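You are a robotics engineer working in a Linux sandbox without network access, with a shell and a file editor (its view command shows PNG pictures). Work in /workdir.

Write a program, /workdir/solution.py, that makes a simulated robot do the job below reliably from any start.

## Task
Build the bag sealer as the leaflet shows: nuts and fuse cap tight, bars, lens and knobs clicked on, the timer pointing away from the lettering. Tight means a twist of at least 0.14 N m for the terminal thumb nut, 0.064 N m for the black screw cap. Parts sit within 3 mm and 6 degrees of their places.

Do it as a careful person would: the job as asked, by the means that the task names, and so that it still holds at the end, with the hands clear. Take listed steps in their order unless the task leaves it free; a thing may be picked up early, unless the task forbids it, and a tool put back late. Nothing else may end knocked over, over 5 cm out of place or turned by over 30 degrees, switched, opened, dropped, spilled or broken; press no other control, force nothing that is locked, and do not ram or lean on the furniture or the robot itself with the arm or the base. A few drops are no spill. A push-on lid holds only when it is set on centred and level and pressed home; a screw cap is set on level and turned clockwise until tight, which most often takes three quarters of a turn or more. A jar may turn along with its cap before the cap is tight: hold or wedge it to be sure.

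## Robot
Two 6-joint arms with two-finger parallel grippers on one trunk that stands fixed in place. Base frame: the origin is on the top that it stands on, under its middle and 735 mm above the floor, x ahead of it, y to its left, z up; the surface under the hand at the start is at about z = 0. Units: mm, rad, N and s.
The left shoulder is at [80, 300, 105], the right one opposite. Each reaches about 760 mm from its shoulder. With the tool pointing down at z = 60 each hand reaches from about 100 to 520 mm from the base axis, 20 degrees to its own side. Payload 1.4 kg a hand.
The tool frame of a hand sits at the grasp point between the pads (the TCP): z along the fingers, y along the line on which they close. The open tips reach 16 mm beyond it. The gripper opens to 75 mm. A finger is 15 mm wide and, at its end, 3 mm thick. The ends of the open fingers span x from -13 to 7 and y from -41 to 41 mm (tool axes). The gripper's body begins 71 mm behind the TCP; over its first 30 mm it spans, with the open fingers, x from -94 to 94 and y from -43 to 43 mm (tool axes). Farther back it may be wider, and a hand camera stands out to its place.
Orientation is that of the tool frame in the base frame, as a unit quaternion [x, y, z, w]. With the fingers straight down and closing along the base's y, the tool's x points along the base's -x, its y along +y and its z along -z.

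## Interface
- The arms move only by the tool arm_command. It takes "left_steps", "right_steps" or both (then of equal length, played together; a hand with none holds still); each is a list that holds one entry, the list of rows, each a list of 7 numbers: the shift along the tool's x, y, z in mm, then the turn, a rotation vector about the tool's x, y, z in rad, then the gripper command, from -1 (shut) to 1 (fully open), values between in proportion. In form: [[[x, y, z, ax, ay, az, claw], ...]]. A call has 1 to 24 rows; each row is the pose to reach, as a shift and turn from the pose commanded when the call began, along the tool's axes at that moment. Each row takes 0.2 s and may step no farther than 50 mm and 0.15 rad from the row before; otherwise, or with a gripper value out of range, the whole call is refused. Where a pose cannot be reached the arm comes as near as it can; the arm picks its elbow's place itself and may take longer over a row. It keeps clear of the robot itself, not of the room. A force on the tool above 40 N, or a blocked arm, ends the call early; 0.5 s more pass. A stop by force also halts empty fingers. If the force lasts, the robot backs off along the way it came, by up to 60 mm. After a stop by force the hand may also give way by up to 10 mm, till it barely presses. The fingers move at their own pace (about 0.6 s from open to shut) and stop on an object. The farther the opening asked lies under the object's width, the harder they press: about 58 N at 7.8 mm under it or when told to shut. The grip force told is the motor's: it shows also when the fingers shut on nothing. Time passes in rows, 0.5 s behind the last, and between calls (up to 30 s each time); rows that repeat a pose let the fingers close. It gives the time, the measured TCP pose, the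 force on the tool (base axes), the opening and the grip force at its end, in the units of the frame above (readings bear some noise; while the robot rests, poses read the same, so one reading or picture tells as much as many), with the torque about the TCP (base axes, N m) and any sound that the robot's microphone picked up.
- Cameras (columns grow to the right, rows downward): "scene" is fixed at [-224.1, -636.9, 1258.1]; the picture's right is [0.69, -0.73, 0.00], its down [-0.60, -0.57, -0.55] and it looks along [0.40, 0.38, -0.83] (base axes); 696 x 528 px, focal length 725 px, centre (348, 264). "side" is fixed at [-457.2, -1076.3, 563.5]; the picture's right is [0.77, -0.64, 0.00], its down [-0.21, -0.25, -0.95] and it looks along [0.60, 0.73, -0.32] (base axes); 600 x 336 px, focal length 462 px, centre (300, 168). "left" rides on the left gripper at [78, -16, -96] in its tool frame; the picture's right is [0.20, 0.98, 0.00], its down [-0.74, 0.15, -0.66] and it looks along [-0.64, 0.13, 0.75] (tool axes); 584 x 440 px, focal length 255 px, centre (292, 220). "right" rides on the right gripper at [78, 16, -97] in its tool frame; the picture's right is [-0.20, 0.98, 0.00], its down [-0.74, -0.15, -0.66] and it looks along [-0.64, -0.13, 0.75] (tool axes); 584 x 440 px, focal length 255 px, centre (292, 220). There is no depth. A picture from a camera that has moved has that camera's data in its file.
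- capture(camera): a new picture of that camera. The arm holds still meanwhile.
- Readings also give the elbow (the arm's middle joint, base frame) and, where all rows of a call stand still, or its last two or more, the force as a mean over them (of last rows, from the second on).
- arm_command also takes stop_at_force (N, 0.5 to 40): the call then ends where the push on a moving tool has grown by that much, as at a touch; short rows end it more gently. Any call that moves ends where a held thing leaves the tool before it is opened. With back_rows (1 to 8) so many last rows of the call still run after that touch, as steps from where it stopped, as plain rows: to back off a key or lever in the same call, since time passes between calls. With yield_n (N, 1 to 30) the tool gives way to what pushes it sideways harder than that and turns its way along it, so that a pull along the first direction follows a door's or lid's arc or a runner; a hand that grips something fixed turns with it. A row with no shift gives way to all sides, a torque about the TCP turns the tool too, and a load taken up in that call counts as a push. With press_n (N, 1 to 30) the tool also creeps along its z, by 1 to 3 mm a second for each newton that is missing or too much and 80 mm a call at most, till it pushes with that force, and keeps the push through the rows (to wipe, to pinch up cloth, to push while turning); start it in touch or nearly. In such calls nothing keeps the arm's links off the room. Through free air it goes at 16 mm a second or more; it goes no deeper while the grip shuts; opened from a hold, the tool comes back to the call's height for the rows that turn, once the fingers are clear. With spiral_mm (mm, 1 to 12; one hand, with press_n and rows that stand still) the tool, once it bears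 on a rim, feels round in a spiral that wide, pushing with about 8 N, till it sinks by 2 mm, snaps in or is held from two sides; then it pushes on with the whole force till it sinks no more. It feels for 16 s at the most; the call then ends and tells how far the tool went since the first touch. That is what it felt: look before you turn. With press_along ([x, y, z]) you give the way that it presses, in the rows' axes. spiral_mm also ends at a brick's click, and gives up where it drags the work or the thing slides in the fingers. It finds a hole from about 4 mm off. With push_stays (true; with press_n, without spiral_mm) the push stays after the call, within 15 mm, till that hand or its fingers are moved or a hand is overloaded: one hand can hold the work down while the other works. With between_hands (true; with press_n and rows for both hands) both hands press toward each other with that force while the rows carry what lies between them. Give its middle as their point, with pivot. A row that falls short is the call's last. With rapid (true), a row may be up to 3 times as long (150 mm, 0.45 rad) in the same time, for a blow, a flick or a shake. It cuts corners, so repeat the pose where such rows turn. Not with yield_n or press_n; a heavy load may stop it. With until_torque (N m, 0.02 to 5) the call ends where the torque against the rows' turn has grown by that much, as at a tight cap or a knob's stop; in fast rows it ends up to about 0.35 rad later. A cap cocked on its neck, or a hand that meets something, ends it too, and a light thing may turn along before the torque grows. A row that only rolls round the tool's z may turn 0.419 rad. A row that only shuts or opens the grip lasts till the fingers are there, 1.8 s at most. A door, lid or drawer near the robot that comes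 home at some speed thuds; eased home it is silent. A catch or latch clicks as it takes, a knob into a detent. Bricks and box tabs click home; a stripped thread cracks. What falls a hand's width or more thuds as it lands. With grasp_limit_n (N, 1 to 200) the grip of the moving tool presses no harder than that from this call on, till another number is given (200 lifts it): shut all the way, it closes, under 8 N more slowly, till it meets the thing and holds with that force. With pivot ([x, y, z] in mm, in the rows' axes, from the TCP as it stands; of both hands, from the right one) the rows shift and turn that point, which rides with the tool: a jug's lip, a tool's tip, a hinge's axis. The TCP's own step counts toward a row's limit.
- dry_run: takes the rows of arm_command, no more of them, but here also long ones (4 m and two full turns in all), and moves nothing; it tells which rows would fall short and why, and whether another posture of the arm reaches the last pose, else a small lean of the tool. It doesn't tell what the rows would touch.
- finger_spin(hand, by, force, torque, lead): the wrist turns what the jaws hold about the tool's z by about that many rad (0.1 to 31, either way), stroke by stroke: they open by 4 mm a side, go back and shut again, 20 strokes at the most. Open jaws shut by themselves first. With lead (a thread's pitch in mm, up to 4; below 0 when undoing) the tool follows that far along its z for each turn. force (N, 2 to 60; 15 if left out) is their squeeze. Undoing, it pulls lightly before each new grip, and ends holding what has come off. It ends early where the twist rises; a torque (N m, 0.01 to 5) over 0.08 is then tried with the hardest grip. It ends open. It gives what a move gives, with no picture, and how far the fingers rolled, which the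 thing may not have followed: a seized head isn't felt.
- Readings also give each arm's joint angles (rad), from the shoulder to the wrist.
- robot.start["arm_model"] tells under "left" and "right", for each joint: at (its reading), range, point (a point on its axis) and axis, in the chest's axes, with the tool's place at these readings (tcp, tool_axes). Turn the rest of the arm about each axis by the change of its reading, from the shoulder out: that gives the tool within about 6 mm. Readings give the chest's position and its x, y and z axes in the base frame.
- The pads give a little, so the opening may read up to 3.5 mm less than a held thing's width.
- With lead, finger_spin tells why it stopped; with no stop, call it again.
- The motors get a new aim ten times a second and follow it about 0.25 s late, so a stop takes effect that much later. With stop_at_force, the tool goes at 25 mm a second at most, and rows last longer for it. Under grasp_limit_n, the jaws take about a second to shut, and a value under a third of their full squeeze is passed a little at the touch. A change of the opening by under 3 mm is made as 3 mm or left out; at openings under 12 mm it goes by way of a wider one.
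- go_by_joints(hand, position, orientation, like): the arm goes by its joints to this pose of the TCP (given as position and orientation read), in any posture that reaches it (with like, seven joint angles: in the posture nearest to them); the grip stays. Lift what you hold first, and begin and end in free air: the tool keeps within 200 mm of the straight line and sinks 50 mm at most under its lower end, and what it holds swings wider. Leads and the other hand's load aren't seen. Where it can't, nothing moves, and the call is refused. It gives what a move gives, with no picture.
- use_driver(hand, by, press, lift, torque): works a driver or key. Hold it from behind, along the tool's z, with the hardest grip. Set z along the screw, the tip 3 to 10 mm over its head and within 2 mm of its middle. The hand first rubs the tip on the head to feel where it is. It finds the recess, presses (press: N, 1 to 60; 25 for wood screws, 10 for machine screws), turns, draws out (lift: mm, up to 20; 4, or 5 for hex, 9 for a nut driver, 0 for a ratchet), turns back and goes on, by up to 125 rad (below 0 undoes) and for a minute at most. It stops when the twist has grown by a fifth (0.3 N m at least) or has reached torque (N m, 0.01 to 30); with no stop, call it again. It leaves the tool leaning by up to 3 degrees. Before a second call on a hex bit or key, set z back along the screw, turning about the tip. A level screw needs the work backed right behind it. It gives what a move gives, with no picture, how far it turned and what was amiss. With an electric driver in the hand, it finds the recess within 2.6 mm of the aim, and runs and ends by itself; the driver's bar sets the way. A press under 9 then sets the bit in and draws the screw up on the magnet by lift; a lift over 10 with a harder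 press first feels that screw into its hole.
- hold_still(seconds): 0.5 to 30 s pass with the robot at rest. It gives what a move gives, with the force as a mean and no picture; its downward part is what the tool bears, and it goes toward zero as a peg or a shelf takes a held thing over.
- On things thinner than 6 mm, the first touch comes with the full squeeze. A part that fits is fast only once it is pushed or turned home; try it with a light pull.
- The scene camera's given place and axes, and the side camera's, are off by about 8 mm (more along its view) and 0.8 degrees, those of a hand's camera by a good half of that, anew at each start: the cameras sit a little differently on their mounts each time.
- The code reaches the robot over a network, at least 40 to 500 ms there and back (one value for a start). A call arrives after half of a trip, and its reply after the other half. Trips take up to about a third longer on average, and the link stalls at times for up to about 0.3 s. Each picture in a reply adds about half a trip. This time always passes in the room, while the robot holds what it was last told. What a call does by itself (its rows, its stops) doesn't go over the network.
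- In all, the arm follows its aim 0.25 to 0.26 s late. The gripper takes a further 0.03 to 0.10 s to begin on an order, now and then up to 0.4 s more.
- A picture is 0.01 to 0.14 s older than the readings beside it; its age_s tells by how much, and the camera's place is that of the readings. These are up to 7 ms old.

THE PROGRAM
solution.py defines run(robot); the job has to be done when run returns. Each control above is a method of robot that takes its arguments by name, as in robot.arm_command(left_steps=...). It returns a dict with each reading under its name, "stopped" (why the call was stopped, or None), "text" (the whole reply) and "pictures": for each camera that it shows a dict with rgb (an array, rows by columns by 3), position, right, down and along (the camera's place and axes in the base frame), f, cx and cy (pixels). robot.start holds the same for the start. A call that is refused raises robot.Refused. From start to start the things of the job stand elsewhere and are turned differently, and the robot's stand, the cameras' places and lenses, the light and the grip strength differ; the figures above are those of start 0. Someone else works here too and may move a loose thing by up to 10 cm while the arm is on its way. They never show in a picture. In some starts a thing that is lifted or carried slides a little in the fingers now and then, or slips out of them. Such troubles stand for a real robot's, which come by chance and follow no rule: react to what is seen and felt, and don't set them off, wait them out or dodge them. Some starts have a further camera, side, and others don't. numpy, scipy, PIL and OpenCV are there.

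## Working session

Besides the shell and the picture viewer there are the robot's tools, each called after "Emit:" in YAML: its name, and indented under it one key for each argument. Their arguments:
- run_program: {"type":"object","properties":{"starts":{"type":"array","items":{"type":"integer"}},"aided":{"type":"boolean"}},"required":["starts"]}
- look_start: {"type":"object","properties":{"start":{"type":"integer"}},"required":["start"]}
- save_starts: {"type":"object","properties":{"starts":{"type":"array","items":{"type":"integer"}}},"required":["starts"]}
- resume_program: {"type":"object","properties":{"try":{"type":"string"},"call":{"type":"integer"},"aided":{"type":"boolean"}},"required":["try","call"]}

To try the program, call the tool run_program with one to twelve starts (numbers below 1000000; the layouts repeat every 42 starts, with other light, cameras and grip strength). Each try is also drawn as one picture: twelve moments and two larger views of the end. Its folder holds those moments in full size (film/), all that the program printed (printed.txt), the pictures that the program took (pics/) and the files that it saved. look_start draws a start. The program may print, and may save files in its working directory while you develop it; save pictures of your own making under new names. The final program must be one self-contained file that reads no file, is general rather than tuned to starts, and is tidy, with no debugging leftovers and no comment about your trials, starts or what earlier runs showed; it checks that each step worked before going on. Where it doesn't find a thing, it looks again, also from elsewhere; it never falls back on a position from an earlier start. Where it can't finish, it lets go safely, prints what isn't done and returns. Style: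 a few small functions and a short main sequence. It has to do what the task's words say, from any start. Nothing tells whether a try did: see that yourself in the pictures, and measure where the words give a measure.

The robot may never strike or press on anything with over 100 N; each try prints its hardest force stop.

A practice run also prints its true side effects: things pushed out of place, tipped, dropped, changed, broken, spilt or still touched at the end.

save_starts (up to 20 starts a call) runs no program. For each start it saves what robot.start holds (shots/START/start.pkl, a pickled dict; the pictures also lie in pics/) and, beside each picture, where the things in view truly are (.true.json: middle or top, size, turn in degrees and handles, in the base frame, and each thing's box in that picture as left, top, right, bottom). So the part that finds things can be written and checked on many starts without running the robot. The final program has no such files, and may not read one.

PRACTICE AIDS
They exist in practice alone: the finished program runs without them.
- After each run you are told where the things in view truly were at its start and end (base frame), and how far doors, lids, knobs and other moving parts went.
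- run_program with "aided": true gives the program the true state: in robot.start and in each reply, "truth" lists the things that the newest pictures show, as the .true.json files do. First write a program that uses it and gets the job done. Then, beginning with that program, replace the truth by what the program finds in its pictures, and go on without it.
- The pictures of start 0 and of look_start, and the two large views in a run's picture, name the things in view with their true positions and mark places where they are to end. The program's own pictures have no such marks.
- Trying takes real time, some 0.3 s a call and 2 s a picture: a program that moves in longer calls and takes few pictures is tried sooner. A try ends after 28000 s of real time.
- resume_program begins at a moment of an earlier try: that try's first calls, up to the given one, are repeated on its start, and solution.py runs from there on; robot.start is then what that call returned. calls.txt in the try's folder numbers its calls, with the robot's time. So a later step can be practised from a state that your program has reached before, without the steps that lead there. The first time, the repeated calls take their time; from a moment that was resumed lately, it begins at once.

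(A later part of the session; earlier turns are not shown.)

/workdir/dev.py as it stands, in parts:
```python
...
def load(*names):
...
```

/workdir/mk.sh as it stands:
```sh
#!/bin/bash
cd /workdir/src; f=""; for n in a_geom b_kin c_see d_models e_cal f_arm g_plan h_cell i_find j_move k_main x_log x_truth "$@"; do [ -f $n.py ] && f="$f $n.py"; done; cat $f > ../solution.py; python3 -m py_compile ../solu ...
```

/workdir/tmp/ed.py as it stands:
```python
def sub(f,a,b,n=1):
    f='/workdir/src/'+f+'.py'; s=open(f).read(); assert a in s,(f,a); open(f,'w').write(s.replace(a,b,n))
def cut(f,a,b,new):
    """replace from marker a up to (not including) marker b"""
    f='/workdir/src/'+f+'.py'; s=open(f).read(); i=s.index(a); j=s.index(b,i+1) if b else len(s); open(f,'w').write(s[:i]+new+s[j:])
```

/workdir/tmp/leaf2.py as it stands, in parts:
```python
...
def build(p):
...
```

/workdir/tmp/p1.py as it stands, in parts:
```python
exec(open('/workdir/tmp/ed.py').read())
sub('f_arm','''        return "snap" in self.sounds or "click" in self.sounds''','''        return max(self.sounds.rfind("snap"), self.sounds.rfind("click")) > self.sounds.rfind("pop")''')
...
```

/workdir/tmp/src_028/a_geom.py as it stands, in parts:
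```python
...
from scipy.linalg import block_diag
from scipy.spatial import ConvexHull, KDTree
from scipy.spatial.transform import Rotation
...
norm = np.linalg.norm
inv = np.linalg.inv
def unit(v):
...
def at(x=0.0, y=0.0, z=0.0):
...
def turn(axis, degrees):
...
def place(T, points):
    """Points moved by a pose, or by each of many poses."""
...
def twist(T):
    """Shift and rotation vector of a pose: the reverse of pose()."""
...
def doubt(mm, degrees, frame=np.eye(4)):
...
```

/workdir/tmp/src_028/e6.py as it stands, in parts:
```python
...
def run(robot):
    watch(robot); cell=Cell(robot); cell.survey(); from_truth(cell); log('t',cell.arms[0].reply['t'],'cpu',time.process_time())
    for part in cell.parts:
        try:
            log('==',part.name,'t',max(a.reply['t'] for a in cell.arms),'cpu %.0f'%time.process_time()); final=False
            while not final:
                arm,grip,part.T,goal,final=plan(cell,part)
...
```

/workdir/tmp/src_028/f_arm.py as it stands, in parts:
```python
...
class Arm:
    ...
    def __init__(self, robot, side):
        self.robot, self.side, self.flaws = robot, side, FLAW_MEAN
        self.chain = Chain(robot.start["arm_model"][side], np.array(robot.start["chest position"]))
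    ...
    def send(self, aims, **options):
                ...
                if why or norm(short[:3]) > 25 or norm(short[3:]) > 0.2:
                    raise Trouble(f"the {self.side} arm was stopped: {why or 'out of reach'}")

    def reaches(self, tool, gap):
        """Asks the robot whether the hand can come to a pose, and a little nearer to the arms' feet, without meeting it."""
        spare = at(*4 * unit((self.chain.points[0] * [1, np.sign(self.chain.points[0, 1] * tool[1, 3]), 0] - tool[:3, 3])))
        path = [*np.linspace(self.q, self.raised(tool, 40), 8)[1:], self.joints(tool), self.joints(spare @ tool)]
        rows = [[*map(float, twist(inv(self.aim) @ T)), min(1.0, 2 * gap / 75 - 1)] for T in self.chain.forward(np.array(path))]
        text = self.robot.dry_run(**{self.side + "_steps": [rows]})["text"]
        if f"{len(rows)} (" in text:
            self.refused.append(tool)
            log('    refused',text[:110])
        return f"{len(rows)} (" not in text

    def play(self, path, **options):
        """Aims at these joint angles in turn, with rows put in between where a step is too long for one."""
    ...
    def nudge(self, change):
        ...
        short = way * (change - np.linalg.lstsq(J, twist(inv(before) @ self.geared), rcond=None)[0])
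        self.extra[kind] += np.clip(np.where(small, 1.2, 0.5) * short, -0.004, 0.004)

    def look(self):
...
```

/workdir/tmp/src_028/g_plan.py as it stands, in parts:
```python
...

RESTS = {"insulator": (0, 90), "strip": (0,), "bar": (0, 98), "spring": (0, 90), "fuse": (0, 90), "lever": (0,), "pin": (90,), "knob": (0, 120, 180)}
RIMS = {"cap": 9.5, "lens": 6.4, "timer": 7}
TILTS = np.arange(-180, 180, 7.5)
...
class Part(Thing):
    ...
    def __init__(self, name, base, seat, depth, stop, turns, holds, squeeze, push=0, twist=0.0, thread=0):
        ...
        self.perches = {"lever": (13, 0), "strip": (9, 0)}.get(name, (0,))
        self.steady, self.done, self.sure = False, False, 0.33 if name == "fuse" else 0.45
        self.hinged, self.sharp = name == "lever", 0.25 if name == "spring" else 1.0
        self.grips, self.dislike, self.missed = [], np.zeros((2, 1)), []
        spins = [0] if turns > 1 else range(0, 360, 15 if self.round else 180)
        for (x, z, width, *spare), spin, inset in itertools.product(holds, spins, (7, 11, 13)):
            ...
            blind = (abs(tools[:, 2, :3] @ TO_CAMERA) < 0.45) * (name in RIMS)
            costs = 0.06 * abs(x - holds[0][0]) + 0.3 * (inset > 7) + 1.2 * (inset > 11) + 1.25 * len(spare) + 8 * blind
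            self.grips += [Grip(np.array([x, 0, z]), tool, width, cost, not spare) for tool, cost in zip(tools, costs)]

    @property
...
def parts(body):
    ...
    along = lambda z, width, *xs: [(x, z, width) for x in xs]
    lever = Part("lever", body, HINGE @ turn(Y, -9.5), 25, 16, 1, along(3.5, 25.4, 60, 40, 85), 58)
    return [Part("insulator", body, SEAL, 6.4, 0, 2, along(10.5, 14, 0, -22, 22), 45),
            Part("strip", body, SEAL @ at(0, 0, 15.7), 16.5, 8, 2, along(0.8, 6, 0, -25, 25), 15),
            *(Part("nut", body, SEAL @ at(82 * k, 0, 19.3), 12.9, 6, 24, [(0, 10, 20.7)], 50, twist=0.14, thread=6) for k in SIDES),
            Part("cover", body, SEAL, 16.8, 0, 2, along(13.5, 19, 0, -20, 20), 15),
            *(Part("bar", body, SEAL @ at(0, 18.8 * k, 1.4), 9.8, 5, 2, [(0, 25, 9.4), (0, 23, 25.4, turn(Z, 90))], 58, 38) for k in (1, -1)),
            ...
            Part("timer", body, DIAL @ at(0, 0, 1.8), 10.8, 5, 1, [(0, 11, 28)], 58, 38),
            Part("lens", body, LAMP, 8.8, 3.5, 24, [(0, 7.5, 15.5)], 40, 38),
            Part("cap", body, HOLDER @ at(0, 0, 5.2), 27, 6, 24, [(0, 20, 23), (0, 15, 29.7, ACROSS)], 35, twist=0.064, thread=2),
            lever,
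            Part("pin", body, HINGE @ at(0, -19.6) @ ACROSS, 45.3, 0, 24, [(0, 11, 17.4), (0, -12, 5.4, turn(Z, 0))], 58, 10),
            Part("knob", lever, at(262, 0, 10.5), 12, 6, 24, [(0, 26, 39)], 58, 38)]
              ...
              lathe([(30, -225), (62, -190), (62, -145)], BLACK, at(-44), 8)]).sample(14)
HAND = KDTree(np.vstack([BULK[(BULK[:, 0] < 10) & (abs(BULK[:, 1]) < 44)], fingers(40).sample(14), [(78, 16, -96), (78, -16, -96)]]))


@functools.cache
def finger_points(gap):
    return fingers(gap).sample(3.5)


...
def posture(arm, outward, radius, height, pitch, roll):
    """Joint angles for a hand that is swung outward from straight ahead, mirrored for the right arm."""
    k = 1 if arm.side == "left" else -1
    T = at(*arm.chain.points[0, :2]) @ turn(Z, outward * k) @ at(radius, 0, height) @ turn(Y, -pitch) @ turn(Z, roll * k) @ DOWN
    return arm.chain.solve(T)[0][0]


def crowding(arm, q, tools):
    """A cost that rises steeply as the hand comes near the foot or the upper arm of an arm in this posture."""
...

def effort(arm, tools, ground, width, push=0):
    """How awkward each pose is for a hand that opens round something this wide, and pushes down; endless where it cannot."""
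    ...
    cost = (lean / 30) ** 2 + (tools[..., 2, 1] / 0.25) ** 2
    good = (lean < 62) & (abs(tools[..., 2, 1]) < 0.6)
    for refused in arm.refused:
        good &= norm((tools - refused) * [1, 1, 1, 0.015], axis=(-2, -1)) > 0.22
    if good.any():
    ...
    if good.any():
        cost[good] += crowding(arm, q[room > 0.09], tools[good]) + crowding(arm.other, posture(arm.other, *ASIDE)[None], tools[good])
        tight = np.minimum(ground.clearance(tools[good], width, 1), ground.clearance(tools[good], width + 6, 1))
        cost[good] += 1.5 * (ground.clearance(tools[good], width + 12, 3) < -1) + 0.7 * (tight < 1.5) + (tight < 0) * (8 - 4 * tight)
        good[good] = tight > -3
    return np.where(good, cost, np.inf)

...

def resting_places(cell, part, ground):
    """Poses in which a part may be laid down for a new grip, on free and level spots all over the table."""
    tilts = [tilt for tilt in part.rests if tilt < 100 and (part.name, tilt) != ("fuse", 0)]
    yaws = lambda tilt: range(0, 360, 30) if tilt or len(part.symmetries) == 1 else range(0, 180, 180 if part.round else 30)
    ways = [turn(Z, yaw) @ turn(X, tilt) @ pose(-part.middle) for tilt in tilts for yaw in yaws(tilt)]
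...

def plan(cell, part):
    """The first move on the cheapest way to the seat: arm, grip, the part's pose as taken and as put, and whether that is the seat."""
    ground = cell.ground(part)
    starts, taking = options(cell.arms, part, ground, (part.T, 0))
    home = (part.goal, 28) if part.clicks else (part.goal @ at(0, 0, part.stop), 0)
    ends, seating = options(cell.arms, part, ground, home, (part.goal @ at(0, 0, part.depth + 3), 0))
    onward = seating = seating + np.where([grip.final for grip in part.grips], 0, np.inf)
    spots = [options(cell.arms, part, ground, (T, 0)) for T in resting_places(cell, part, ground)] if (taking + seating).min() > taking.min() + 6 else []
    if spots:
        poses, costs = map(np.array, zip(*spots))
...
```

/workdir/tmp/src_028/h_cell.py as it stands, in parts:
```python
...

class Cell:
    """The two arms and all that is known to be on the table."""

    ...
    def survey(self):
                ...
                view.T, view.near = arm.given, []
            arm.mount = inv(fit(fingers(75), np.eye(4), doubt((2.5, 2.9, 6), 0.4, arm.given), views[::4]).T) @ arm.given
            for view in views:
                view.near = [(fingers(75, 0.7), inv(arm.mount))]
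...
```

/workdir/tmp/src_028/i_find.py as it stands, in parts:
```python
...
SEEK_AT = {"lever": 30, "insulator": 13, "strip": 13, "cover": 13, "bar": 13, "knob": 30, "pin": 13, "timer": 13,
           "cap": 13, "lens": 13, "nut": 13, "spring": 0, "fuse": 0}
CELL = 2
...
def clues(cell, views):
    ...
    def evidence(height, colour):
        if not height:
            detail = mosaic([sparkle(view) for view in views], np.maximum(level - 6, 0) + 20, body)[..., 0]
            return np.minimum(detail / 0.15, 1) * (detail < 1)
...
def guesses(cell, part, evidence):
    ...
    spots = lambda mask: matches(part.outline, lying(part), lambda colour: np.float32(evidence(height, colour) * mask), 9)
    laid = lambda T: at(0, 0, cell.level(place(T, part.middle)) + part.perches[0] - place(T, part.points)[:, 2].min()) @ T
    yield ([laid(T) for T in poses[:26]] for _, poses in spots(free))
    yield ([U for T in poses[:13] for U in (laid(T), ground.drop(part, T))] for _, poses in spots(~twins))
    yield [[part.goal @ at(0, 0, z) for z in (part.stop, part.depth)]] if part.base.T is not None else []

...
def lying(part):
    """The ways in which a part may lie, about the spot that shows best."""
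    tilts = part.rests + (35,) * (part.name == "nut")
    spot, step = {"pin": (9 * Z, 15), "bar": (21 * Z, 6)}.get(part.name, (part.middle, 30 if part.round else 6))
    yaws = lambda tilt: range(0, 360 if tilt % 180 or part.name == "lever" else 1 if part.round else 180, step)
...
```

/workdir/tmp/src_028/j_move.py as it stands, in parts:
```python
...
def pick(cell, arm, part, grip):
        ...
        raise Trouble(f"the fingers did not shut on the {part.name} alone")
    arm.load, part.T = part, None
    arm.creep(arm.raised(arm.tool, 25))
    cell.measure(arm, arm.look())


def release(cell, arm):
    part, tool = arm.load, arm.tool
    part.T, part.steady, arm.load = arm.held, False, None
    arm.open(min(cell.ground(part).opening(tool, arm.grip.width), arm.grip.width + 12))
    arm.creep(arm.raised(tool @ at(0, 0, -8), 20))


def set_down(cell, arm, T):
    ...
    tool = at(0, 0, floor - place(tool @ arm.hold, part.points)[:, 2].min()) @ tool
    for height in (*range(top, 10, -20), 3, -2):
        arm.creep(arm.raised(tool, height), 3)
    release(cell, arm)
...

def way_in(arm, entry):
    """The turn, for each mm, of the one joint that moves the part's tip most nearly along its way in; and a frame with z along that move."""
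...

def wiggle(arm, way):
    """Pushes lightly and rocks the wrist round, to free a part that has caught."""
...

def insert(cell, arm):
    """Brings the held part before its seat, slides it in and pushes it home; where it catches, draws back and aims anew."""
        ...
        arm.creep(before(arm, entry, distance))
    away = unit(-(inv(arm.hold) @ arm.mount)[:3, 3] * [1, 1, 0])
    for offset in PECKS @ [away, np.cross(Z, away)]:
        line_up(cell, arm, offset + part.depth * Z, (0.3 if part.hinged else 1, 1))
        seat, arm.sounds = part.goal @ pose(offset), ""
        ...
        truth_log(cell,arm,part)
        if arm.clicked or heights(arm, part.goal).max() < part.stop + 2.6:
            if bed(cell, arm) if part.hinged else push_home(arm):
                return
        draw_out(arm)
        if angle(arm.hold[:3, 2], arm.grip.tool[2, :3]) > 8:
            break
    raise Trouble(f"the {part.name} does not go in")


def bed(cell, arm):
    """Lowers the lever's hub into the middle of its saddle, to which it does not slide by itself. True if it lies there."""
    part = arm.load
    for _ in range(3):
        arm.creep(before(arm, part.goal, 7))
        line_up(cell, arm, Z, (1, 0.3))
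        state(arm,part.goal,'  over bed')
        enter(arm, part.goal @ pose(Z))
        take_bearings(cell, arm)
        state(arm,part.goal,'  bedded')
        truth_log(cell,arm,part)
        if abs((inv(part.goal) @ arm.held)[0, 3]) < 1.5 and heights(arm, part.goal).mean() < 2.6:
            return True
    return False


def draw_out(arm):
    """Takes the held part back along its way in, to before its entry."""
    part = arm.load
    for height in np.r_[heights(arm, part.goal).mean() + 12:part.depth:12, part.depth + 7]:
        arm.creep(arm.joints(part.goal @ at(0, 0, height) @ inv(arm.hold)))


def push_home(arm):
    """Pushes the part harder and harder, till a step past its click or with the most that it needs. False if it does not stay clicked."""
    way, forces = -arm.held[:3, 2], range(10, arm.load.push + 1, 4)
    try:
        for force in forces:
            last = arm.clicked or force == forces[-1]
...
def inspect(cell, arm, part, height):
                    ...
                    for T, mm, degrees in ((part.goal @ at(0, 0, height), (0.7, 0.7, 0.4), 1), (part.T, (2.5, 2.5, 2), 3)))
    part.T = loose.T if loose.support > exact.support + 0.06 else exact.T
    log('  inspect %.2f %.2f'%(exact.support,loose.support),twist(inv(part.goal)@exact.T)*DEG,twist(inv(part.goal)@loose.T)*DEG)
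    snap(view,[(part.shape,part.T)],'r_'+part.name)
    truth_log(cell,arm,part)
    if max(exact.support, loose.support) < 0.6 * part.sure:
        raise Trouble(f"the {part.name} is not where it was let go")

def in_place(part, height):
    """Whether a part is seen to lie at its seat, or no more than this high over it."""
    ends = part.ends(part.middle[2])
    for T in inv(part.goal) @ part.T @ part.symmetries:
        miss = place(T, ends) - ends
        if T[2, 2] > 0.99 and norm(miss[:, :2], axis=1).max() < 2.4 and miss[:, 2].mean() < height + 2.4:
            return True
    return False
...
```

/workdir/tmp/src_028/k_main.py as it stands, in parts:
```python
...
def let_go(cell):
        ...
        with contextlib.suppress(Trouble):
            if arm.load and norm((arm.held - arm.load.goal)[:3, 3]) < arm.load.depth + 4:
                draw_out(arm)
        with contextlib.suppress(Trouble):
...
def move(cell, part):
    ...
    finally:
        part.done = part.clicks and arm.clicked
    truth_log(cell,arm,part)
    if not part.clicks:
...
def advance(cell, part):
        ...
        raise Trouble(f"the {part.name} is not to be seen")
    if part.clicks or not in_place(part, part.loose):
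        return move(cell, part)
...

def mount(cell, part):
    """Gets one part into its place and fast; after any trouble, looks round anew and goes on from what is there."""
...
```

```bash
cd /workdir && cat > tmp/edit12.py <<'E'
exec(open('/workdir/tmp/ed.py').read())
# 1 mount
sub('h_cell','''            arm.mount = inv(fit(fingers(75), np.eye(4), doubt((2.5, 2.9, 6), 0.4, arm.given), views[::4]).T) @ arm.given
''','''            if arm.mount is arm.given:
                arm.mount = true_mount(arm.given, views[::4])
''')
sub('h_cell','''class Cell:
''','''def true_mount(given, views):
    """Where a camera sits on its hand, by how the open fingers show in its views."""
    shape, cov = fingers(75), doubt((2.5, 2.9, 6), 0.4, given)
    starts = [given @ at(*shift) @ inv(given) for shift in itertools.product((-4, 0, 4), (-4, 0, 4), (-8, 0, 8))]
    T = max((fit(shape, T, cov, views) for T in starts), key=lambda found: found.support).T
    for _ in range(2):
        T = fit(shape, T, cov / 16, views).T
    return inv(T) @ given


class Cell:
''')
# 7 crowding
cut('g_plan','HAND = KDTree','\n\n\n@functools','''# balls that stand for the left hand and its camera where it comes near an arm: x, y, z and radius
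HAND = np.array([(77, -17, -115, 16), (-45, 0, -118, 64), *((x, k * y, z, radius) for k in SIDES
                                                           for x, y, z, radius in ((-2, 13, 6, 11), (-1, 30, -52, 7), (-72, 26, -55, 16)))])''')
sub('a_geom','ConvexHull, KDTree','ConvexHull')
cut('g_plan','def crowding','def effort','''def crowding(balls, arm, q):
    """A cost that rises steeply as the balls of a hand come near the foot or the upper arm of an arm in this posture."""
    foot, shoulder, elbow = arm.chain.links(q)[2].swapaxes(0, 1)[:3, :, None]
    to_foot = norm(np.maximum(abs(balls - foot * [1, 1, 0]) - [46, 97, 51], 0), axis=2)
    to_limb = [norm(balls - point, axis=2) - (41 if k else 50) for k, point in enumerate(np.linspace(shoulder, elbow, 12))]
    return np.exp((14 - (np.min([to_foot, *to_limb], 0) - HAND[:, 3]).min(1)) / 5)


''')
sub('g_plan','''    good = (lean < 62) & (abs(tools[..., 2, 1]) < 0.6)
''','''    good = lean < 62
''')
sub('g_plan','axis=(-2, -1)) > 0.22','axis=(-2, -1)) > 0.15')
sub('g_plan','''        cost[good] += crowding(arm, q[room > 0.09], tools[good]) + crowding(arm.other, posture(arm.other, *ASIDE)[None], tools[good])
''','''        q = q[room > 0.09]
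        balls = place(arm.chain.forward(q), HAND[:, :3] * [1, arm.sign, 1])
        cost[good] += crowding(balls, arm, q) + crowding(balls, arm.other, posture(arm.other, *ASIDE)[None])
''')
sub('g_plan','''        good[good] = tight > -3
''','''        good[good] = (tight > -3) & (cost[good] < 60)
''')
sub('g_plan','''    k = 1 if arm.side == "left" else -1
    T = at(*arm.chain.points[0, :2]) @ turn(Z, outward * k) @ at(radius, 0, height) @ turn(Y, -pitch) @ turn(Z, roll * k) @ DOWN
''','''    T = at(*arm.chain.points[0, :2]) @ turn(Z, outward * arm.sign) @ at(radius, 0, height) @ turn(Y, -pitch) @ turn(Z, roll * arm.sign) @ DOWN
''')
sub('f_arm','self.robot, self.side, self.flaws = robot, side, FLAW_MEAN','self.robot, self.side, self.sign, self.flaws = robot, side, 1 if side == "left" else -1, FLAW_MEAN')
cut('f_arm','    def reaches','    def play','''    def reaches(self, tool, gap):
        """Asks the robot whether the hand can come down to a pose, with the lead that this takes, without meeting it."""
        above, q = self.raised(tool, 40), self.joints(tool)
        path = [*np.linspace(self.q, above, 8)[1:], q, q + 1.2 * self.lead(q, np.tanh((q - above) / 0.01))]
        rows = [[*map(float, twist(inv(self.aim) @ T)), min(1.0, 2 * gap / 75 - 1)] for T in self.chain.forward(np.array(path))]
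        text = self.robot.dry_run(**{self.side + "_steps": [rows]})["text"]
        short = "8 (" in text or "9 (" in text
        self.refused += [tool] * short
        log('    dry',short,text[:110])
        return not short

''')
sub('f_arm','''                    raise Trouble(f"the {self.side} arm was stopped: {why or 'out of reach'}")
''','''                    raise Trouble(f"the {self.side} arm was stopped: {why or 'out of reach'}")
            elif "leant" in self.reply["text"]:
                raise Trouble(f"the {self.side} arm touched something")
''')
sub('f_arm','''        self.extra[kind] += np.clip(np.where(small, 1.2, 0.5) * short, -0.004, 0.004)
''','''        self.extra[kind] = np.minimum(self.extra[kind] + np.clip(np.where(small, 1.2, 0.5) * short, -0.004, 0.004), 0.025)
''')
# parts
sub('g_plan','''RESTS = {"insulator": (0, 90), "strip": (0,), "bar": (0, 98), "spring": (0, 90), "fuse": (0, 90), "lever": (0,), "pin": (90,), "knob": (0, 120, 180)}
''','''# the tilts at which a part may lie, where these are not 0, 90 and 180 degrees
RESTS = {"insulator": (0, 90), "strip": (0,), "cover": (0, 106, 180), "bar": (0, 98), "spring": (0, 90), "fuse": (0, 90),
         "pin": (90, 180), "knob": (0, 120, 180)}
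# how far over its seat a part is surely guided, so that it may drop or be pushed the rest of the way
GUIDED = {"cover": 5, "spring": 10, "fuse": 11, "cap": 13, "pin": 10}
''')
sub('g_plan','''        self.steady, self.done, self.sure = False, False, 0.33 if name == "fuse" else 0.45
''','''        self.guided, self.sure = GUIDED.get(name, stop + 2.6), 0.33 if name == "fuse" else 0.45
        self.steady = self.handled = self.suspect = self.done = False
        self.rolls, self.tries = name in ("insulator", "cover", "lever"), 0
''')
sub('g_plan','''            costs = 0.06 * abs(x - holds[0][0]) + 0.3 * (inset > 7) + 1.2 * (inset > 11) + 1.25 * len(spare) + 8 * blind
''','''            costs = 0.06 * abs(x - holds[0][0]) + 0.3 * (inset > 7) + 1.2 * (inset > 11) + 1.25 * len(spare) + 8 * blind
            costs[(abs(TILTS) > 90) & (name == "cover") & (not spare)] = np.inf
''')
sub('g_plan','along(3.5, 25.4, 60, 40, 85), 58)','[*along(3.5, 25.4, 60, 40, 85), (70, 2.3, 16.4, ACROSS)], 58)')
sub('g_plan','along(10.5, 14, 0, -22, 22), 45)','[*along(10.5, 14, 0, -22, 22), (0, 8, 15.7, ACROSS)], 45)')
sub('g_plan','along(0.8, 6, 0, -25, 25), 15)','[*along(0.8, 6, 0, -25, 25), (82, 2.2, 15.4)], 15)')
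sub('g_plan','along(13.5, 19, 0, -20, 20), 15)','[*along(13.5, 19, 0, -20, 20), (0, 10, 19.3, ACROSS), (0, 2, 30.4, np.eye(4))], 15)')
sub('g_plan','(0, -12, 5.4, turn(Z, 0))','(0, -12, 5.4, np.eye(4))')
sub('g_plan','[(0, 7.5, 15.5)], 40, 38)','[(0, 9, 15.5)], 40, 38)')
sub('g_plan','''def resting_places(cell, part, ground):
    """Poses in which a part may be laid down for a new grip, on free and level spots all over the table."""
    tilts = [tilt for tilt in part.rests if tilt < 100 and (part.name, tilt) != ("fuse", 0)]
''','''def resting_places(cell, part, ground, tilts):
    """Poses in which a part may be laid down for a new grip, on free and level spots all over the table."""
''')
sub('g_plan','''def plan(cell, part):''','''def rolling_move(cell, part, ground):
    """A move that lays a long part down so aslant that it falls a quarter turn nearer to upright."""
    starts, taking = options(cell.arms, part, ground, (part.T, 0))
    moves = []
    for T, roll in itertools.product(resting_places(cell, part, ground, [90 * (part.T[2, 2] < -0.7)]), (-30, 30)):
        ends, putting = options(cell.arms, part, ground, (at(0, 0, 9) @ T @ pose(part.middle) @ turn(X, roll) @ pose(-part.middle), 0))
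        k, g = np.unravel_index((taking + putting).argmin(), taking.shape)
        moves.append(((taking + putting)[k, g], cell.arms[k], part.grips[g], starts[k, g], ends[k, g], False))
    cost, *best = min(moves, key=lambda move: move[0], default=[np.inf])
    log('plan',part.name,best and best[0].side,'roll %.1f'%cost,len(moves))
    if np.isinf(cost):
        raise Trouble(f"no hand can turn the {part.name} upright")
    return best


def plan(cell, part):''')
sub('g_plan','''    ground = cell.ground(part)
    starts, taking = options(cell.arms, part, ground, (part.T, 0))
    home =''','''    ground = cell.ground(part)
    if part.rolls and part.T[2, 2] < 0.7:
        return rolling_move(cell, part, ground)
    starts, taking = options(cell.arms, part, ground, (part.T, 0))
    home =''')
sub('g_plan','''    spots = [options(cell.arms, part, ground, (T, 0)) for T in resting_places(cell, part, ground)] if (taking + seating).min() > taking.min() + 6 else []
''','''    tilts = [0] if part.rolls else [tilt for tilt in part.rests if tilt < 100 and (part.name, tilt) != ("fuse", 0)]
    direct = (taking + seating).min() <= taking.min() + 6
    spots = [] if direct else [options(cell.arms, part, ground, (T, 0)) for T in resting_places(cell, part, ground, tilts)]
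''')
# finder
sub('i_find','"spring": 0, "fuse": 0}','"spring": 0, "fuse": 6}')
sub('i_find','''    tilts = part.rests + (35,) * (part.name == "nut")
''','''    tilts = part.rests + {"nut": (35,), "lever": (-90,)}.get(part.name, ())
    if (part.rolls or part.name == "pin") and not part.handled:
        tilts = tilts[:1]
''')
sub('i_find','''    laid = lambda T: at(0, 0, cell.level(place(T, part.middle)) + part.perches[0] - place(T, part.points)[:, 2].min()) @ T
''','''    perch = 0 if part.handled else part.perches[0]
    laid = lambda T: at(0, 0, cell.level(place(T, part.middle)) + perch - place(T, part.points)[:, 2].min()) @ T
''')
# moves
sub('j_move','''    arm.load, part.T = part, None
    arm.creep(arm.raised(arm.tool, 25))
''','''    arm.load, part.T, part.handled = part, None, True
    if within(arm, part.depth):
        draw_out(arm)
    arm.creep(arm.raised(arm.tool, 25))
''')
sub('j_move','''    arm.creep(arm.raised(tool @ at(0, 0, -8), 20))
''','''    under = abs(tool[2, 1])
    arm.creep(arm.raised(tool @ at(0, 0, -8 - 25 * under), 20 * (1 - under)))
''')
sub('j_move','''def release(cell, arm):
''','''def release(cell, arm):
    """Opens the fingers and takes them away: upward, or backward where one of them lies under the part."""
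''')
sub('j_move','''    for height in (*range(top, 10, -20), 3, -2):
''','''    tool = at(0, 0, max(0, -3 - cell.ground().clearance(tool, arm.gap + 6, 1))) @ tool
    for height in (*range(top, 10, -20), 3, -2):
''')
sub('j_move','''def way_in(arm, entry):''','''def within(arm, height):
    """Whether the held part is on its way in, at less than this height over its seat."""
    ends = arm.load.ends(0)
    misses = place(inv(arm.load.goal) @ arm.held @ arm.load.symmetries, ends) - ends
    return ((norm(misses[..., :2], axis=2) < 5.5) & (misses[..., 2] > -3.5) & (misses[..., 2] < height)).all(1).any()


def way_in(arm, entry):''')
cut('j_move','def wiggle','def insert','''def wiggle(arm, force):
    """Pushes lightly and rocks the wrist round, to free a part that has caught."""
    push, around = arm.strain(force), np.arange(16) * np.pi / 4
    rocking = np.outer(np.cos(around), [0, 0, 0, 1, 0, 0]) + np.outer(np.sin(around), [0, 0, 0, 0, 1, 1])
    arm.bear(np.vstack([push + rocking * (arm.lead(arm.q, np.ones(6)) + 0.008), push, push]))


def slide_in(arm, seat):
    """Feeds the part toward its seat, to its stop or till it will go no farther."""
    part, least, stalls = arm.load, np.inf, 0
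    while (left := heights(arm, seat).mean() - part.stop) > 0.8:
        step = min(left + 2, 6)
        stalls = 0 if left < least - 0.3 * step else stalls + 1
        if stalls and (left < 2.5 or stalls > 2 or part.hinged):
            return
        if stalls:
            wiggle(arm, -seat[:3, 2] * (4 * stalls if part.push else 4))
            state(arm,seat,'  wiggled')
        least, left = min(least, left), heights(arm, seat).mean() - part.stop
        arm.creep(arm.joints(seat @ at(0, 0, part.stop + max(left - step, -2)) @ inv(arm.hold)), 2.5)
        state(arm,seat,'  slid')


''')
sub('j_move','''    away = unit(-(inv(arm.hold) @ arm.mount)[:3, 3] * [1, 1, 0])
''','''    away, pushes = unit(-(inv(arm.hold) @ arm.mount)[:3, 3] * [1, 1, 0]), 0
''')
sub('j_move','''        if arm.clicked or heights(arm, part.goal).max() < part.stop + 2.6:
            if bed(cell, arm) if part.hinged else push_home(arm):
                return
        draw_out(arm)
        if angle(arm.hold[:3, 2], arm.grip.tool[2, :3]) > 8:
            break
    raise Trouble(f"the {part.name} does not go in")
''','''        if arm.clicked or within(arm, part.guided):
            if bed(cell, arm) if part.hinged else push_home(arm):
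                return
            pushes += 1
        draw_out(arm)
        if pushes > 2 or angle(arm.hold[:3, 2], arm.grip.tool[2, :3]) > 8:
            break
    if part.name == "pin":
        lever = next(other for other in cell.parts if other.hinged)
        lever.done, lever.suspect = False, True
    raise Trouble(f"the {part.name} does not go in")
''')
cut('j_move','def bed','def push_home','''def bed(cell, arm):
    """Lowers the lever's hub into its saddle and works it to the bottom, to which it does not slide by itself. True if it lies there."""
    part = arm.load
    arm.creep(before(arm, part.goal, 7))
    line_up(cell, arm, Z, (1, 0.3))
    state(arm,part.goal,'  over bed')
    enter(arm, part.goal @ pose(Z))
    state(arm,part.goal,'  entered bed')
    truth_log(cell,arm,part)
    for shift in (-5, 5, 0):
        arm.creep(arm.joints(part.goal @ at(shift, 0, -4) @ inv(arm.hold)), 2.5)
        state(arm,part.goal,'  rocked')
        truth_log(cell,arm,part)
    arm.relax()
    take_bearings(cell, arm)
    state(arm,part.goal,'  bedded')
    truth_log(cell,arm,part)
    return within(arm, 4)


def draw_out(arm):
    """Takes the held part back along its way in, to before its entry."""
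    part, tool, now = arm.load, arm.tool, heights(arm, arm.load.goal).mean()
    for height in np.r_[now + 12:part.depth:12, part.depth + 7]:
        arm.creep(arm.joints(pose((height - now) * part.goal[:3, 2]) @ tool))


''')
sub('j_move','''    part.T = loose.T if loose.support > exact.support + 0.06 else exact.T
''','''    found, least = (loose, 0.48) if loose.support > exact.support + 0.06 else (exact, 0.33)
    part.T = found.T
''')
sub('j_move','''    if max(exact.support, loose.support) < 0.6 * part.sure:
''','''    if found.support < least:
        part.forget()
''')
sub('j_move','''    ends = part.ends(part.middle[2])
    for T in inv(part.goal) @ part.T @ part.symmetries:
        miss = place(T, ends) - ends
        if T[2, 2] > 0.99 and norm(miss[:, :2], axis=1).max() < 2.4 and miss[:, 2].mean() < height + 2.4:
''','''    ends, slack = (part.ends(0), 1.8) if part.name == "pin" else (part.ends(part.middle[2]), 1)
    for T in inv(part.goal) @ part.T @ part.symmetries:
        miss = place(T, ends) - ends
        if angle(T[:3, 2], Z) < 8 * slack and norm(miss[:, :2], axis=1).max() < 2.4 * slack and miss[:, 2].mean() < height + 2.4:
''')
# main
sub('k_main','''            if arm.load and norm((arm.held - arm.load.goal)[:3, 3]) < arm.load.depth + 4:
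''','''            if arm.load and within(arm, arm.load.depth + 4):
''')
sub('k_main','''        part.done = part.clicks and arm.clicked
''','''        part.done, part.suspect = part.clicks and arm.clicked, False
''')
sub('k_main','if part.clicks or not in_place','if part.clicks or part.suspect or not in_place')
cut('k_main','def mount','def run','''def build(cell):
    """Mounts the parts in their order; after any trouble, looks round anew and goes on from what is there."""
    while part := next((part for part in cell.parts if not part.done), None):
        if not part.tries: log('==',part.name,'t',max(a.reply['t'] for a in cell.arms),'cpu %.0f'%time.process_time())
        dev_cap(cell)
        part.tries += 1
        if part.tries > 18:
            raise Trouble(f"the {part.name} could not be mounted")
        try:
            if not cell.known or part.T is None:
                look_round(cell)
            advance(cell, part)
        except Trouble as trouble:
            log('TROUBLE',trouble)
            let_go(cell)
            cell.known = False
        if part.done:
            part.T = part.goal


''')
sub('k_main','''        for part in cell.parts:
            log('==',part.name,'t',max(a.reply['t'] for a in cell.arms),'cpu %.0f'%time.process_time())
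            mount(cell, part)
''','''        build(cell)
''')
open('/workdir/src/x_log.py','a').write('''def dev_cap(cell):
    if max(a.reply['t'] for a in cell.arms)>4200 or max(p.tries for p in cell.parts)>9: raise Trouble('DEV CAP')
''')
E
python3 tmp/edit12.py && ./mk.sh && grep -n "leant" runs/02[358]_start*/log.txt | cut -d: -f1 | uniq -c; grep -h ">>" runs/028_start*/log.txt | sed 's/[0-9.]\+/N/g' | cut -c1-120 | sort | uniq -c | sort -rn | head -20
```

```text
     17 runs/028_start16/log.txt
    300       >> left hand out of reach, approached as far as the arm can: row N (row N: the arm would meet the robot's body; sh
     48       >> heard: snap ['heard']
     22       >> right hand out of reach, approached as far as the arm can: row N (row N: the arm would meet the robot's body; s
     14       >> the left forearm leant on something, up to N N ['the left forearm leant on something, up to N N']
      6       >> right hand out of reach, approached as far as the arm can: row N (row N: the arm can't take that pose from this
      4       >> left hand out of reach, approached as far as the arm can: row N (row N: the arm can't take that pose from this 
      2       >> stopped in row N (left hand): the held thing left the tool; the commanded pose is now the measured one []
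      2       >> stopped in row N (left hand): the force on the tool passed its limit at N N (the readings are from after the st
      1       >> stopped in row N (right hand): the held thing left the tool; the commanded pose is now the measured one []
      1       >> heard: snap ['heard', 'stops so far']
```

```bash
cd /workdir && python3 - <<'E'
exec(open('/workdir/tmp/ed.py').read())
sub('k_main','''            if arm.load and within(arm, arm.load.depth + 4):
''','''            if arm.load and norm((arm.held - arm.load.goal)[:3, 3]) < arm.load.depth + 4:
''')
sub('j_move','max(0, -3 - cell.ground()','max(0, -1 - cell.ground()')
sub('i_find','for z in (part.stop, part.depth)]]','for z in (0, part.stop, part.depth)]]')
E
./mk.sh; cat tmp/t5.py; ls runs/028_start13/survey*; grep -E "^==|^RES fuse|TROUBLE" runs/028_start13/log.txt | cut -c1-100 | sed -n 8,40p; for s in 11 14 15 17 18 19 21 22; do sed -n '/^== lever/,/^== pin/p' runs/028_start$s/log.txt | grep looked | cut -c1-60; done
```

```text
from sv import *
import sys
run,s,n,name=sys.argv[1],int(sys.argv[2]),int(sys.argv[3]),sys.argv[4]
c=survey(run,s,n)
L=[t for t in c.truth if t['name']==NAMES[name]]
b=[t for t in c.truth if t['name']=='sealer body'][0]; sh=c.body.T[:3,3]-np.r_[b['centre'][:2],0]
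print('shift',sh); 
for t in L: print(np.array(t['centre'])+sh,t['yaw'],t['tilt'])
ps=[p for p in c.parts if p.name==name and not p.done]
for p in ps: p.T=None
verbose(); seek(c,ps,c.views)
ims=[]
for t in L[:int(sys.argv[5]) if len(sys.argv)>5 else 2]:
    P=np.array(t['centre'])+sh
    for v in facing(c.views,pose(P),[],5):
        ims.append(draw(v,[(p.shape,p.T) for p in ps if p.T is not None],2,around(v,P,75),others=c.scenery(*ps)))
mont(ims,5)
runs/028_start13/survey1.pkl
runs/028_start13/survey10.pkl
runs/028_start13/survey11.pkl
runs/028_start13/survey12.pkl
runs/028_start13/survey13.pkl
runs/028_start13/survey14.pkl
runs/028_start13/survey15.pkl
runs/028_start13/survey16.pkl
runs/028_start13/survey17.pkl
runs/028_start13/survey18.pkl
runs/028_start13/survey19.pkl
runs/028_start13/survey2.pkl
runs/028_start13/survey20.pkl
runs/028_start13/survey21.pkl
runs/028_start13/survey3.pkl
runs/028_start13/survey4.pkl
runs/028_start13/survey5.pkl
runs/028_start13/survey6.pkl
runs/028_start13/survey7.pkl
runs/028_start13/survey8.pkl
runs/028_start13/survey9.pkl
== cover t 959.4 cpu 103
== bar t 1029.5 cpu 108
== bar t 1095.9 cpu 112
TROUBLE the bar does not go in
RES fuse [ 296.1 -247.1   22. ] [10.1  0.9  0. ] tilt 0/0 True
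== spring t 1445.4 cpu 146
TROUBLE the fingers did not get round the spring
RES fuse [ 296.6 -246.3   22. ] [10.6  1.7 -0. ] tilt 0/0 True
== fuse t 1990.0 cpu 179
== timer t 2289.6 cpu 190
== lens t 2364.8 cpu 193
TROUBLE the lens does not go in
TROUBLE the lens does not go in
== cap t 2920.5 cpu 232
TROUBLE the cap is not where it was
== lever t 3908.5 cpu 650
== pin t 4010.3 cpu 656
TROUBLE the fingers did not shut on the pin alone
TROUBLE the pin is not where it was let go
TROUBLE the pin is not where it was let go
TROUBLE the pin is not where it was let go
TROUBLE the pin is not to be seen
TROUBLE the pin is not where it was
TROUBLE the pin is not where it was let go
TROUBLE the left arm was stopped: stopped in row 4 (left hand): the force on the tool passed its lim
TROUBLE no hand can get the pin to its place
TROUBLE the pin does not go in
TROUBLE no hand can get the pin to its place
TROUBLE the pin is not to be seen
TROUBLE the pin is not to be seen
TROUBLE no hand can get the pin to its place
TROUBLE the pin is not to be seen
  looked [-3.3 -0.2 11.3] tilt 0.8 yaw 0.3 F [-1.6  0.9 -1.1
  looked [-5.  -0.3 12.6] tilt 1.3 yaw 0.2 F [-0.4  3.1 -0.9
  looked [-2.7 -0.2  8.4] tilt 1.8 yaw 0.5 F [ 2.1  2.3 -0. 
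  looked [-2.4  0.3 12.5] tilt 0.9 yaw -0.4 F [ 0.7  3.  -0.
  looked [-4.2  0.2 11.7] tilt 1.0 yaw 0.2 F [-0.7  1.2 -2.5
  looked [-3.1 -0.4 12.2] tilt 1.0 yaw 0.4 F [ 0.3  1.7 -1. 
  looked [-3.7 -0.4 15.6] tilt 1.5 yaw 0.6 F [ 0.7  1.9 -1. 
  looked [-3.1  0.7 13.8] tilt 2.7 yaw -0.7 F [ 0.9 -0.5 -1.
```

```bash
cd /workdir && python3 - <<'E'
exec(open('/workdir/tmp/ed.py').read())
sub('g_plan','''        self.hinged, self.sharp = name == "lever", 0.25 if name == "spring" else 1.0
''','''        self.hinged, self.sharp = name == "lever", 0.25 if name == "spring" else 1.0
        self.care = (0.3 if self.hinged else 1, 1)
''')
sub('j_move','(0.3 if part.hinged else 1, 1))','part.care)')
sub('j_move','norm(misses[..., :2], axis=2) < 5.5','norm(misses[..., :2] * arm.load.care, axis=2) < 5.5')
E
./mk.sh; cd tmp; for n in 8 12; do OMP_NUM_THREADS=1 python3 t5.py 028 13 $n fuse 2>&1 | tail -14; done
```

```text
shift [11.  1. -0.]
[135.  68.   3.] 79.0 90
shift [9.6 0.5 0. ]
[133.6  67.5   3. ] 79.0 90
```

```bash
cd /workdir/tmp && sed -i 's/^ps=\[p for p in c.parts if p.name==name and not p.done\]/ps=[p for p in c.parts if p.name==name and not p.done] or [c.P[name]]\nfor p in ps: p.handled=len(sys.argv)>6/' t5.py; for n in 8 12; do OMP_NUM_THREADS=1 python3 t5.py 028 13 $n fuse 2>&1 | tail -14; done
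```

```text
    fuse 0.07 1 0.07 [496.2 249.2  15.9] 8
    fuse 0.05 1 0.05 [ 491.7 -404.7   16. ] 4
    fuse 0.08 1 0.08 [494.1 278.5  15.2] 10
    fuse 0.06 3 0.06 [496.2 333.9  15.3] 2
    fuse 0.22 2 0.22 [ 259.7 -103.1   67.5] 8
    fuse 0.22 2 0.22 [ 258.3 -128.6   78.5] 11
    fuse 0.21 2 0.21 [ 514.4 -172.    14.3] 34
    fuse 0.40 2 0.40 [321.7 185.1  75.5] 11
    fuse 0.22 2 0.22 [ 588.3 -234.6   11.5] 10
    fuse 0.35 2 0.35 [ 40.4 -49.1  16.7] 3
    fuse 0.14 2 0.14 [220.9  19.1  77.3] 16
    fuse 0.17 2 0.17 [493.1 413.   24.5] 5
    fuse 0.16 2 0.16 [492.6 374.8  25.2] 9
      down fuse True 11.4 3.8  0.27 0.26
    fuse 0.23 1 0.23 [ 480.5 -404.5   15. ] 25
    fuse 0.21 1 0.21 [141.7  67.9  13.1] 15
    fuse 0.29 3 0.29 [ 101.  -229.1    0.9] 92
    fuse 0.08 1 0.08 [491.9 443.2  16.4] 3
    fuse 0.24 2 0.24 [520.6 -22.3  17.4] 17
    fuse 0.31 2 0.31 [518.4  36.4  11.1] 41
    fuse 0.20 2 0.20 [351.8 231.3  23.5] 12
    fuse 0.18 2 0.18 [270.  291.5  21.8] 15
    fuse 0.18 2 0.18 [576.3 157.3 106.4] 21
    fuse 0.18 2 0.18 [409.6 232.4  22.9] 11
    fuse 0.22 2 0.22 [ 41.4 -38.8  17.4] 12
    fuse 0.21 2 0.21 [141.7  67.9  13.1] 15
    fuse 0.29 6 0.29 [ 101.  -229.1    0.9] 92
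    fuse 0.00 3 0.00 [226.1  65.3  78. ] 0
```

View /workdir/tmp/m.png

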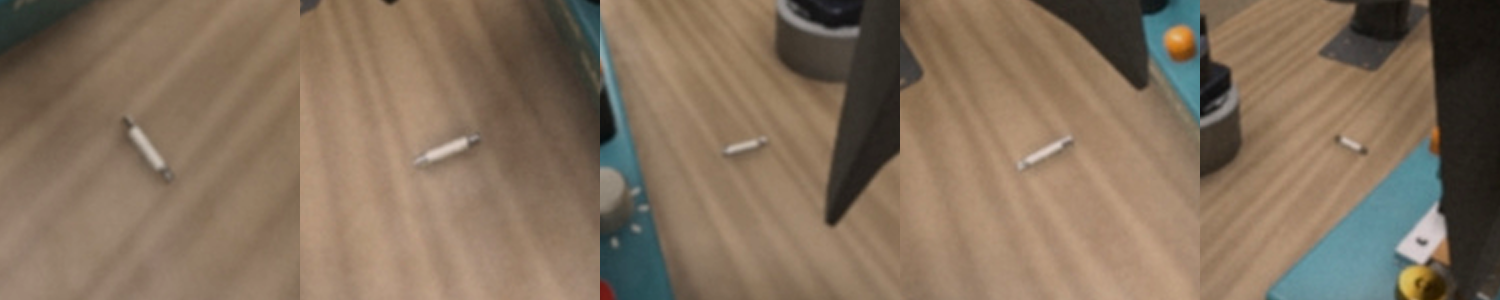

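```bash
cd /workdir && python3 - <<'E'
exec(open('/workdir/tmp/ed.py').read())
sub('i_find','''    tilts = part.rests + {"nut": (35,), "lever": (-90,)}.get(part.name, ())
''','''    tilts = {"nut": (0, 35, 90, 180), "lever": (0, 90, -90, 180), "fuse": (90,)}.get(part.name, part.rests)
''')
E
./mk.sh; cd tmp; for n in 8 12 17; do OMP_NUM_THREADS=1 python3 t5.py 028 13 $n fuse 2>&1 | tail -14; done
```

```text
shift [11.  1. -0.]
[135.  68.   3.] 79.0 90
    fuse -0.03 2 -0.03 [496. 398.   3.] 90
    fuse -0.03 2 -0.03 [496.6 322.    2.2] 92
    fuse -0.03 2 -0.03 [496. 378.   3.] 90
    fuse 0.33 2 0.33 [497.3 294.    3.8] 93
    fuse 0.11 2 0.11 [497.4 254.1   2.9] 86
    fuse 0.26 2 0.26 [497.3 273.6   3.3] 91
    fuse -0.03 2 -0.03 [496.6 341.6   2.2] 87
    fuse 0.11 2 0.11 [675.4 154.    7.3] 84
    fuse 0.33 2 0.33 [496.2 428.8   2.8] 90
      down fuse True 3.1 1.7  0.31 0.38
shift [9.6 0.5 0. ]
[133.6  67.5   3. ] 79.0 90
    fuse 0.27 2 0.27 [ 101.2 -240.     1.5] 89
    fuse 0.50 5 0.50 [133.3  67.4   3.4] 91
      down fuse True 0.7 0.6  0.54 0.54
shift [11.5  0.1  0. ]
[135.5  67.1   3. ] 79.0 90
    fuse 0.08 2 0.08 [675.8 144.7   1.5] 85
    fuse 0.10 2 0.10 [680.1 101.8  11.1] 94
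    fuse 0.07 2 0.07 [680.3 118.7  11.3] 97
    fuse -0.03 2 -0.03 [499.  301.6   2.1] 89
    fuse 0.43 2 0.43 [500.3 281.9   2.4] 86
    fuse 0.28 2 0.28 [499.8 330.    2.8] 90
    fuse -0.03 2 -0.03 [500. 374.   3.] 90
    fuse 0.25 2 0.25 [498.3 251.    2. ] 90
    fuse 0.26 2 0.26 [499.4 404.4   0.7] 89
      down fuse True 4.2 1.7  0.29 0.26
```

```bash
cd /workdir/tmp && cat > t10.py <<'E'
from sv import *
c=survey('028',13,8); c.P['fuse'].T=None
ev=clues(c,c.views)
level=c.level(np.dstack([GRID,GRID[...,0]]))
m=mosaic(c.views,np.maximum(level-6,0)+4,[(t.shape,t.T) for t in (c.body,c.obstacles[-1])])
f=lambda a:np.clip(a,0,255).astype(np.uint8)[::-1,::-1]
g=lambda e:f(np.dstack([e*255]*3))
out=np.vstack([f(m),g(ev(4,CREAM)),g(ev(0,0))])
cv2.imwrite('m.png',cv2.resize(out[...,::-1],None,fx=1.5,fy=1.5))
E
OMP_NUM_THREADS=1 python3 t10.py
```

```text
(no output)
```

View /workdir/tmp/m.png

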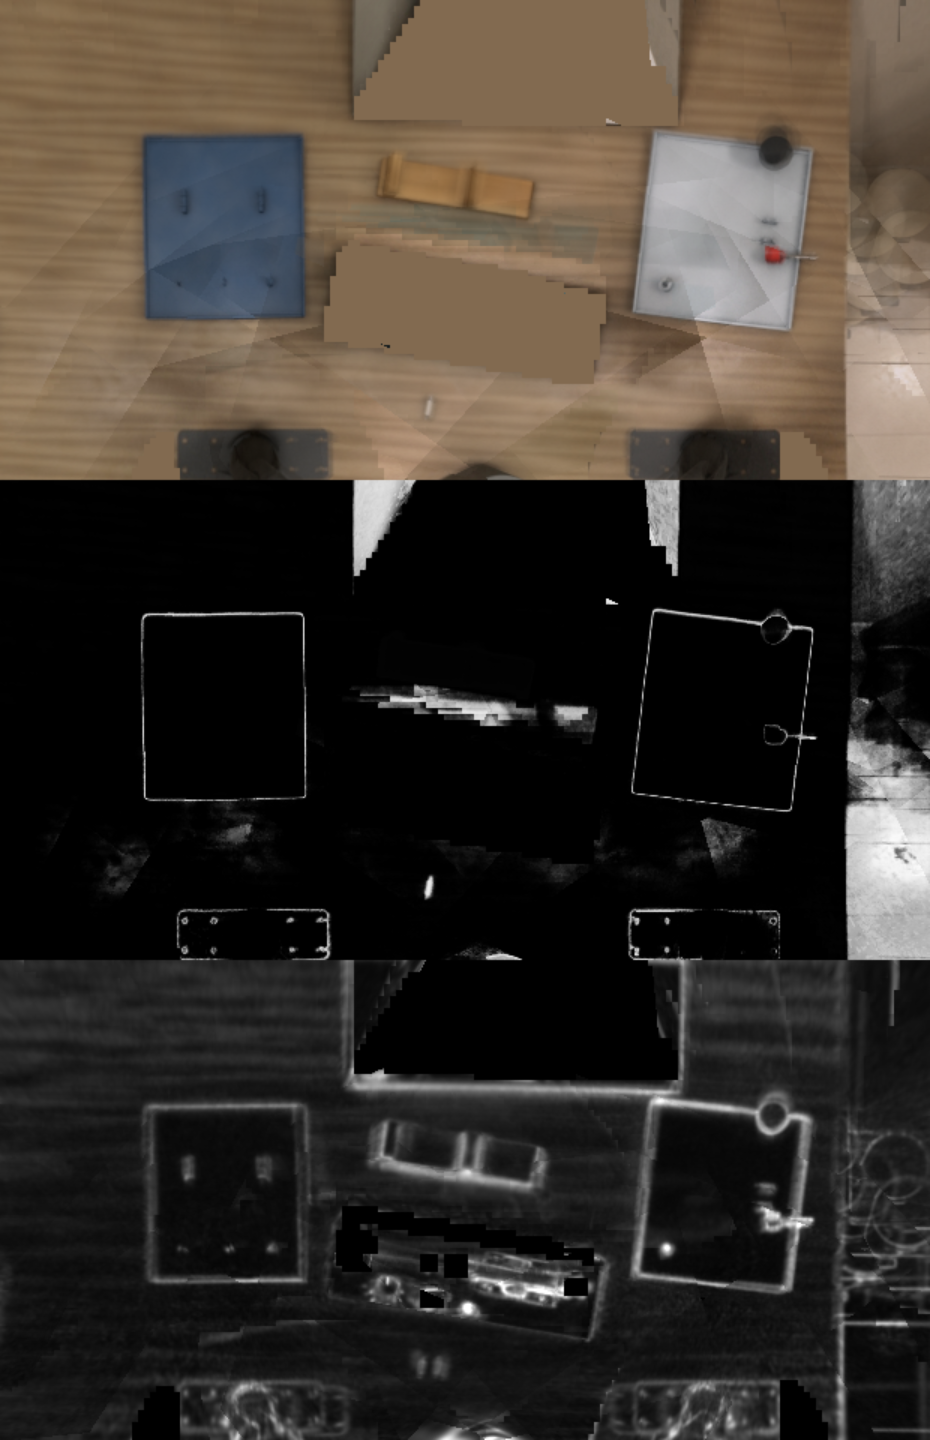

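```bash
cd /workdir && python3 - <<'E'
exec(open('/workdir/tmp/ed.py').read())
sub('i_find','"fuse": 6}','"fuse": 7}')
sub('i_find','''    if not height:
        free = free *''','''    if height < 10:
        free = free *''')
E
./mk.sh; cd tmp; for n in 8 17 20; do OMP_NUM_THREADS=1 python3 t5.py 028 13 $n fuse 2>&1 | tail -5; done; cat allseek.py
```

```text
    fuse 0.09 5 0.09 [371.1  27.9   1.9] 89
    fuse 0.28 2 0.28 [ 43.4 233.9   6.7] 84
    fuse 0.24 2 0.24 [ 41.6 357.1   3.2] 99
    fuse 0.03 2 0.03 [384.6  90.3   4.7] 89
      down fuse True 0.3 0.6  0.50 0.50
    fuse 0.25 2 0.25 [  41.9 -224.9    3.7] 88
    fuse 0.02 2 0.02 [389.2  73.    3.5] 96
    fuse 0.30 3 0.30 [ 71.5 202.3   1.8] 90
    fuse 0.27 2 0.27 [ 42.4 237.    5.1] 83
      down fuse True 1.1 0.3  0.49 0.50
    fuse 0.34 3 0.34 [ 89.1 203.1   2.6] 89
    fuse 0.28 2 0.28 [ 41.6 239.2   4.1] 84
    fuse 0.29 2 0.29 [  41.4 -259.2    1.8] 91
    fuse 0.09 4 0.09 [374.4 -30.8  10.2] 75
      down fuse True 1.5 1.1  0.52 0.51
"""allseek.py run:start[:n] ... : redo seek on saved surveys, list parts that are missing or wrong"""
from sv import *
import sys
def one(a):
    run,s,n=(a.split(':')+['1'])[:3]; c=survey(run,int(s),int(n))
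    b=[t for t in c.truth if t['name']=='sealer body'][0]; sh=c.body.T[:3,3]-np.r_[b['centre'][:2],0]
    ps=[p for p in c.parts if not p.done]
    for p in ps: p.T=c.trays[1].T@SOCKET@at(0,0,6) if p.name=='fuse' else None
    c.rest.T=None if n=='1' else c.rest.T
    t0=time.time(); seek(c,ps,c.views); out=[]
    for p in ps:
        L=[t for t in c.truth if t['name']==NAMES[p.name]]
        if not L: out.append(p.name+':notruth'); continue
        if p.T is None: out.append('%s:MISSING'%p.name); continue
        m=place(p.T,p.middle); t=min(L,key=lambda t:norm(t['centre']-m)); e=m-t['centre']-sh; tilt=angle(p.T[:3,2],Z)
        if norm(e)>9 and p.name!='lever' or (abs(tilt-t['tilt'])>12 and p.name!='pin'): out.append('%s:%s tilt %.0f/%d'%(p.name,e.round(),tilt,t['tilt']))
    return '%s %.0fs %s'%(a,time.time()-t0,' '.join(out))
if __name__=='__main__':
    with multiprocessing.Pool(2) as P:
        for r in P.imap(one,sys.argv[1:]): print(r,flush=True)
```

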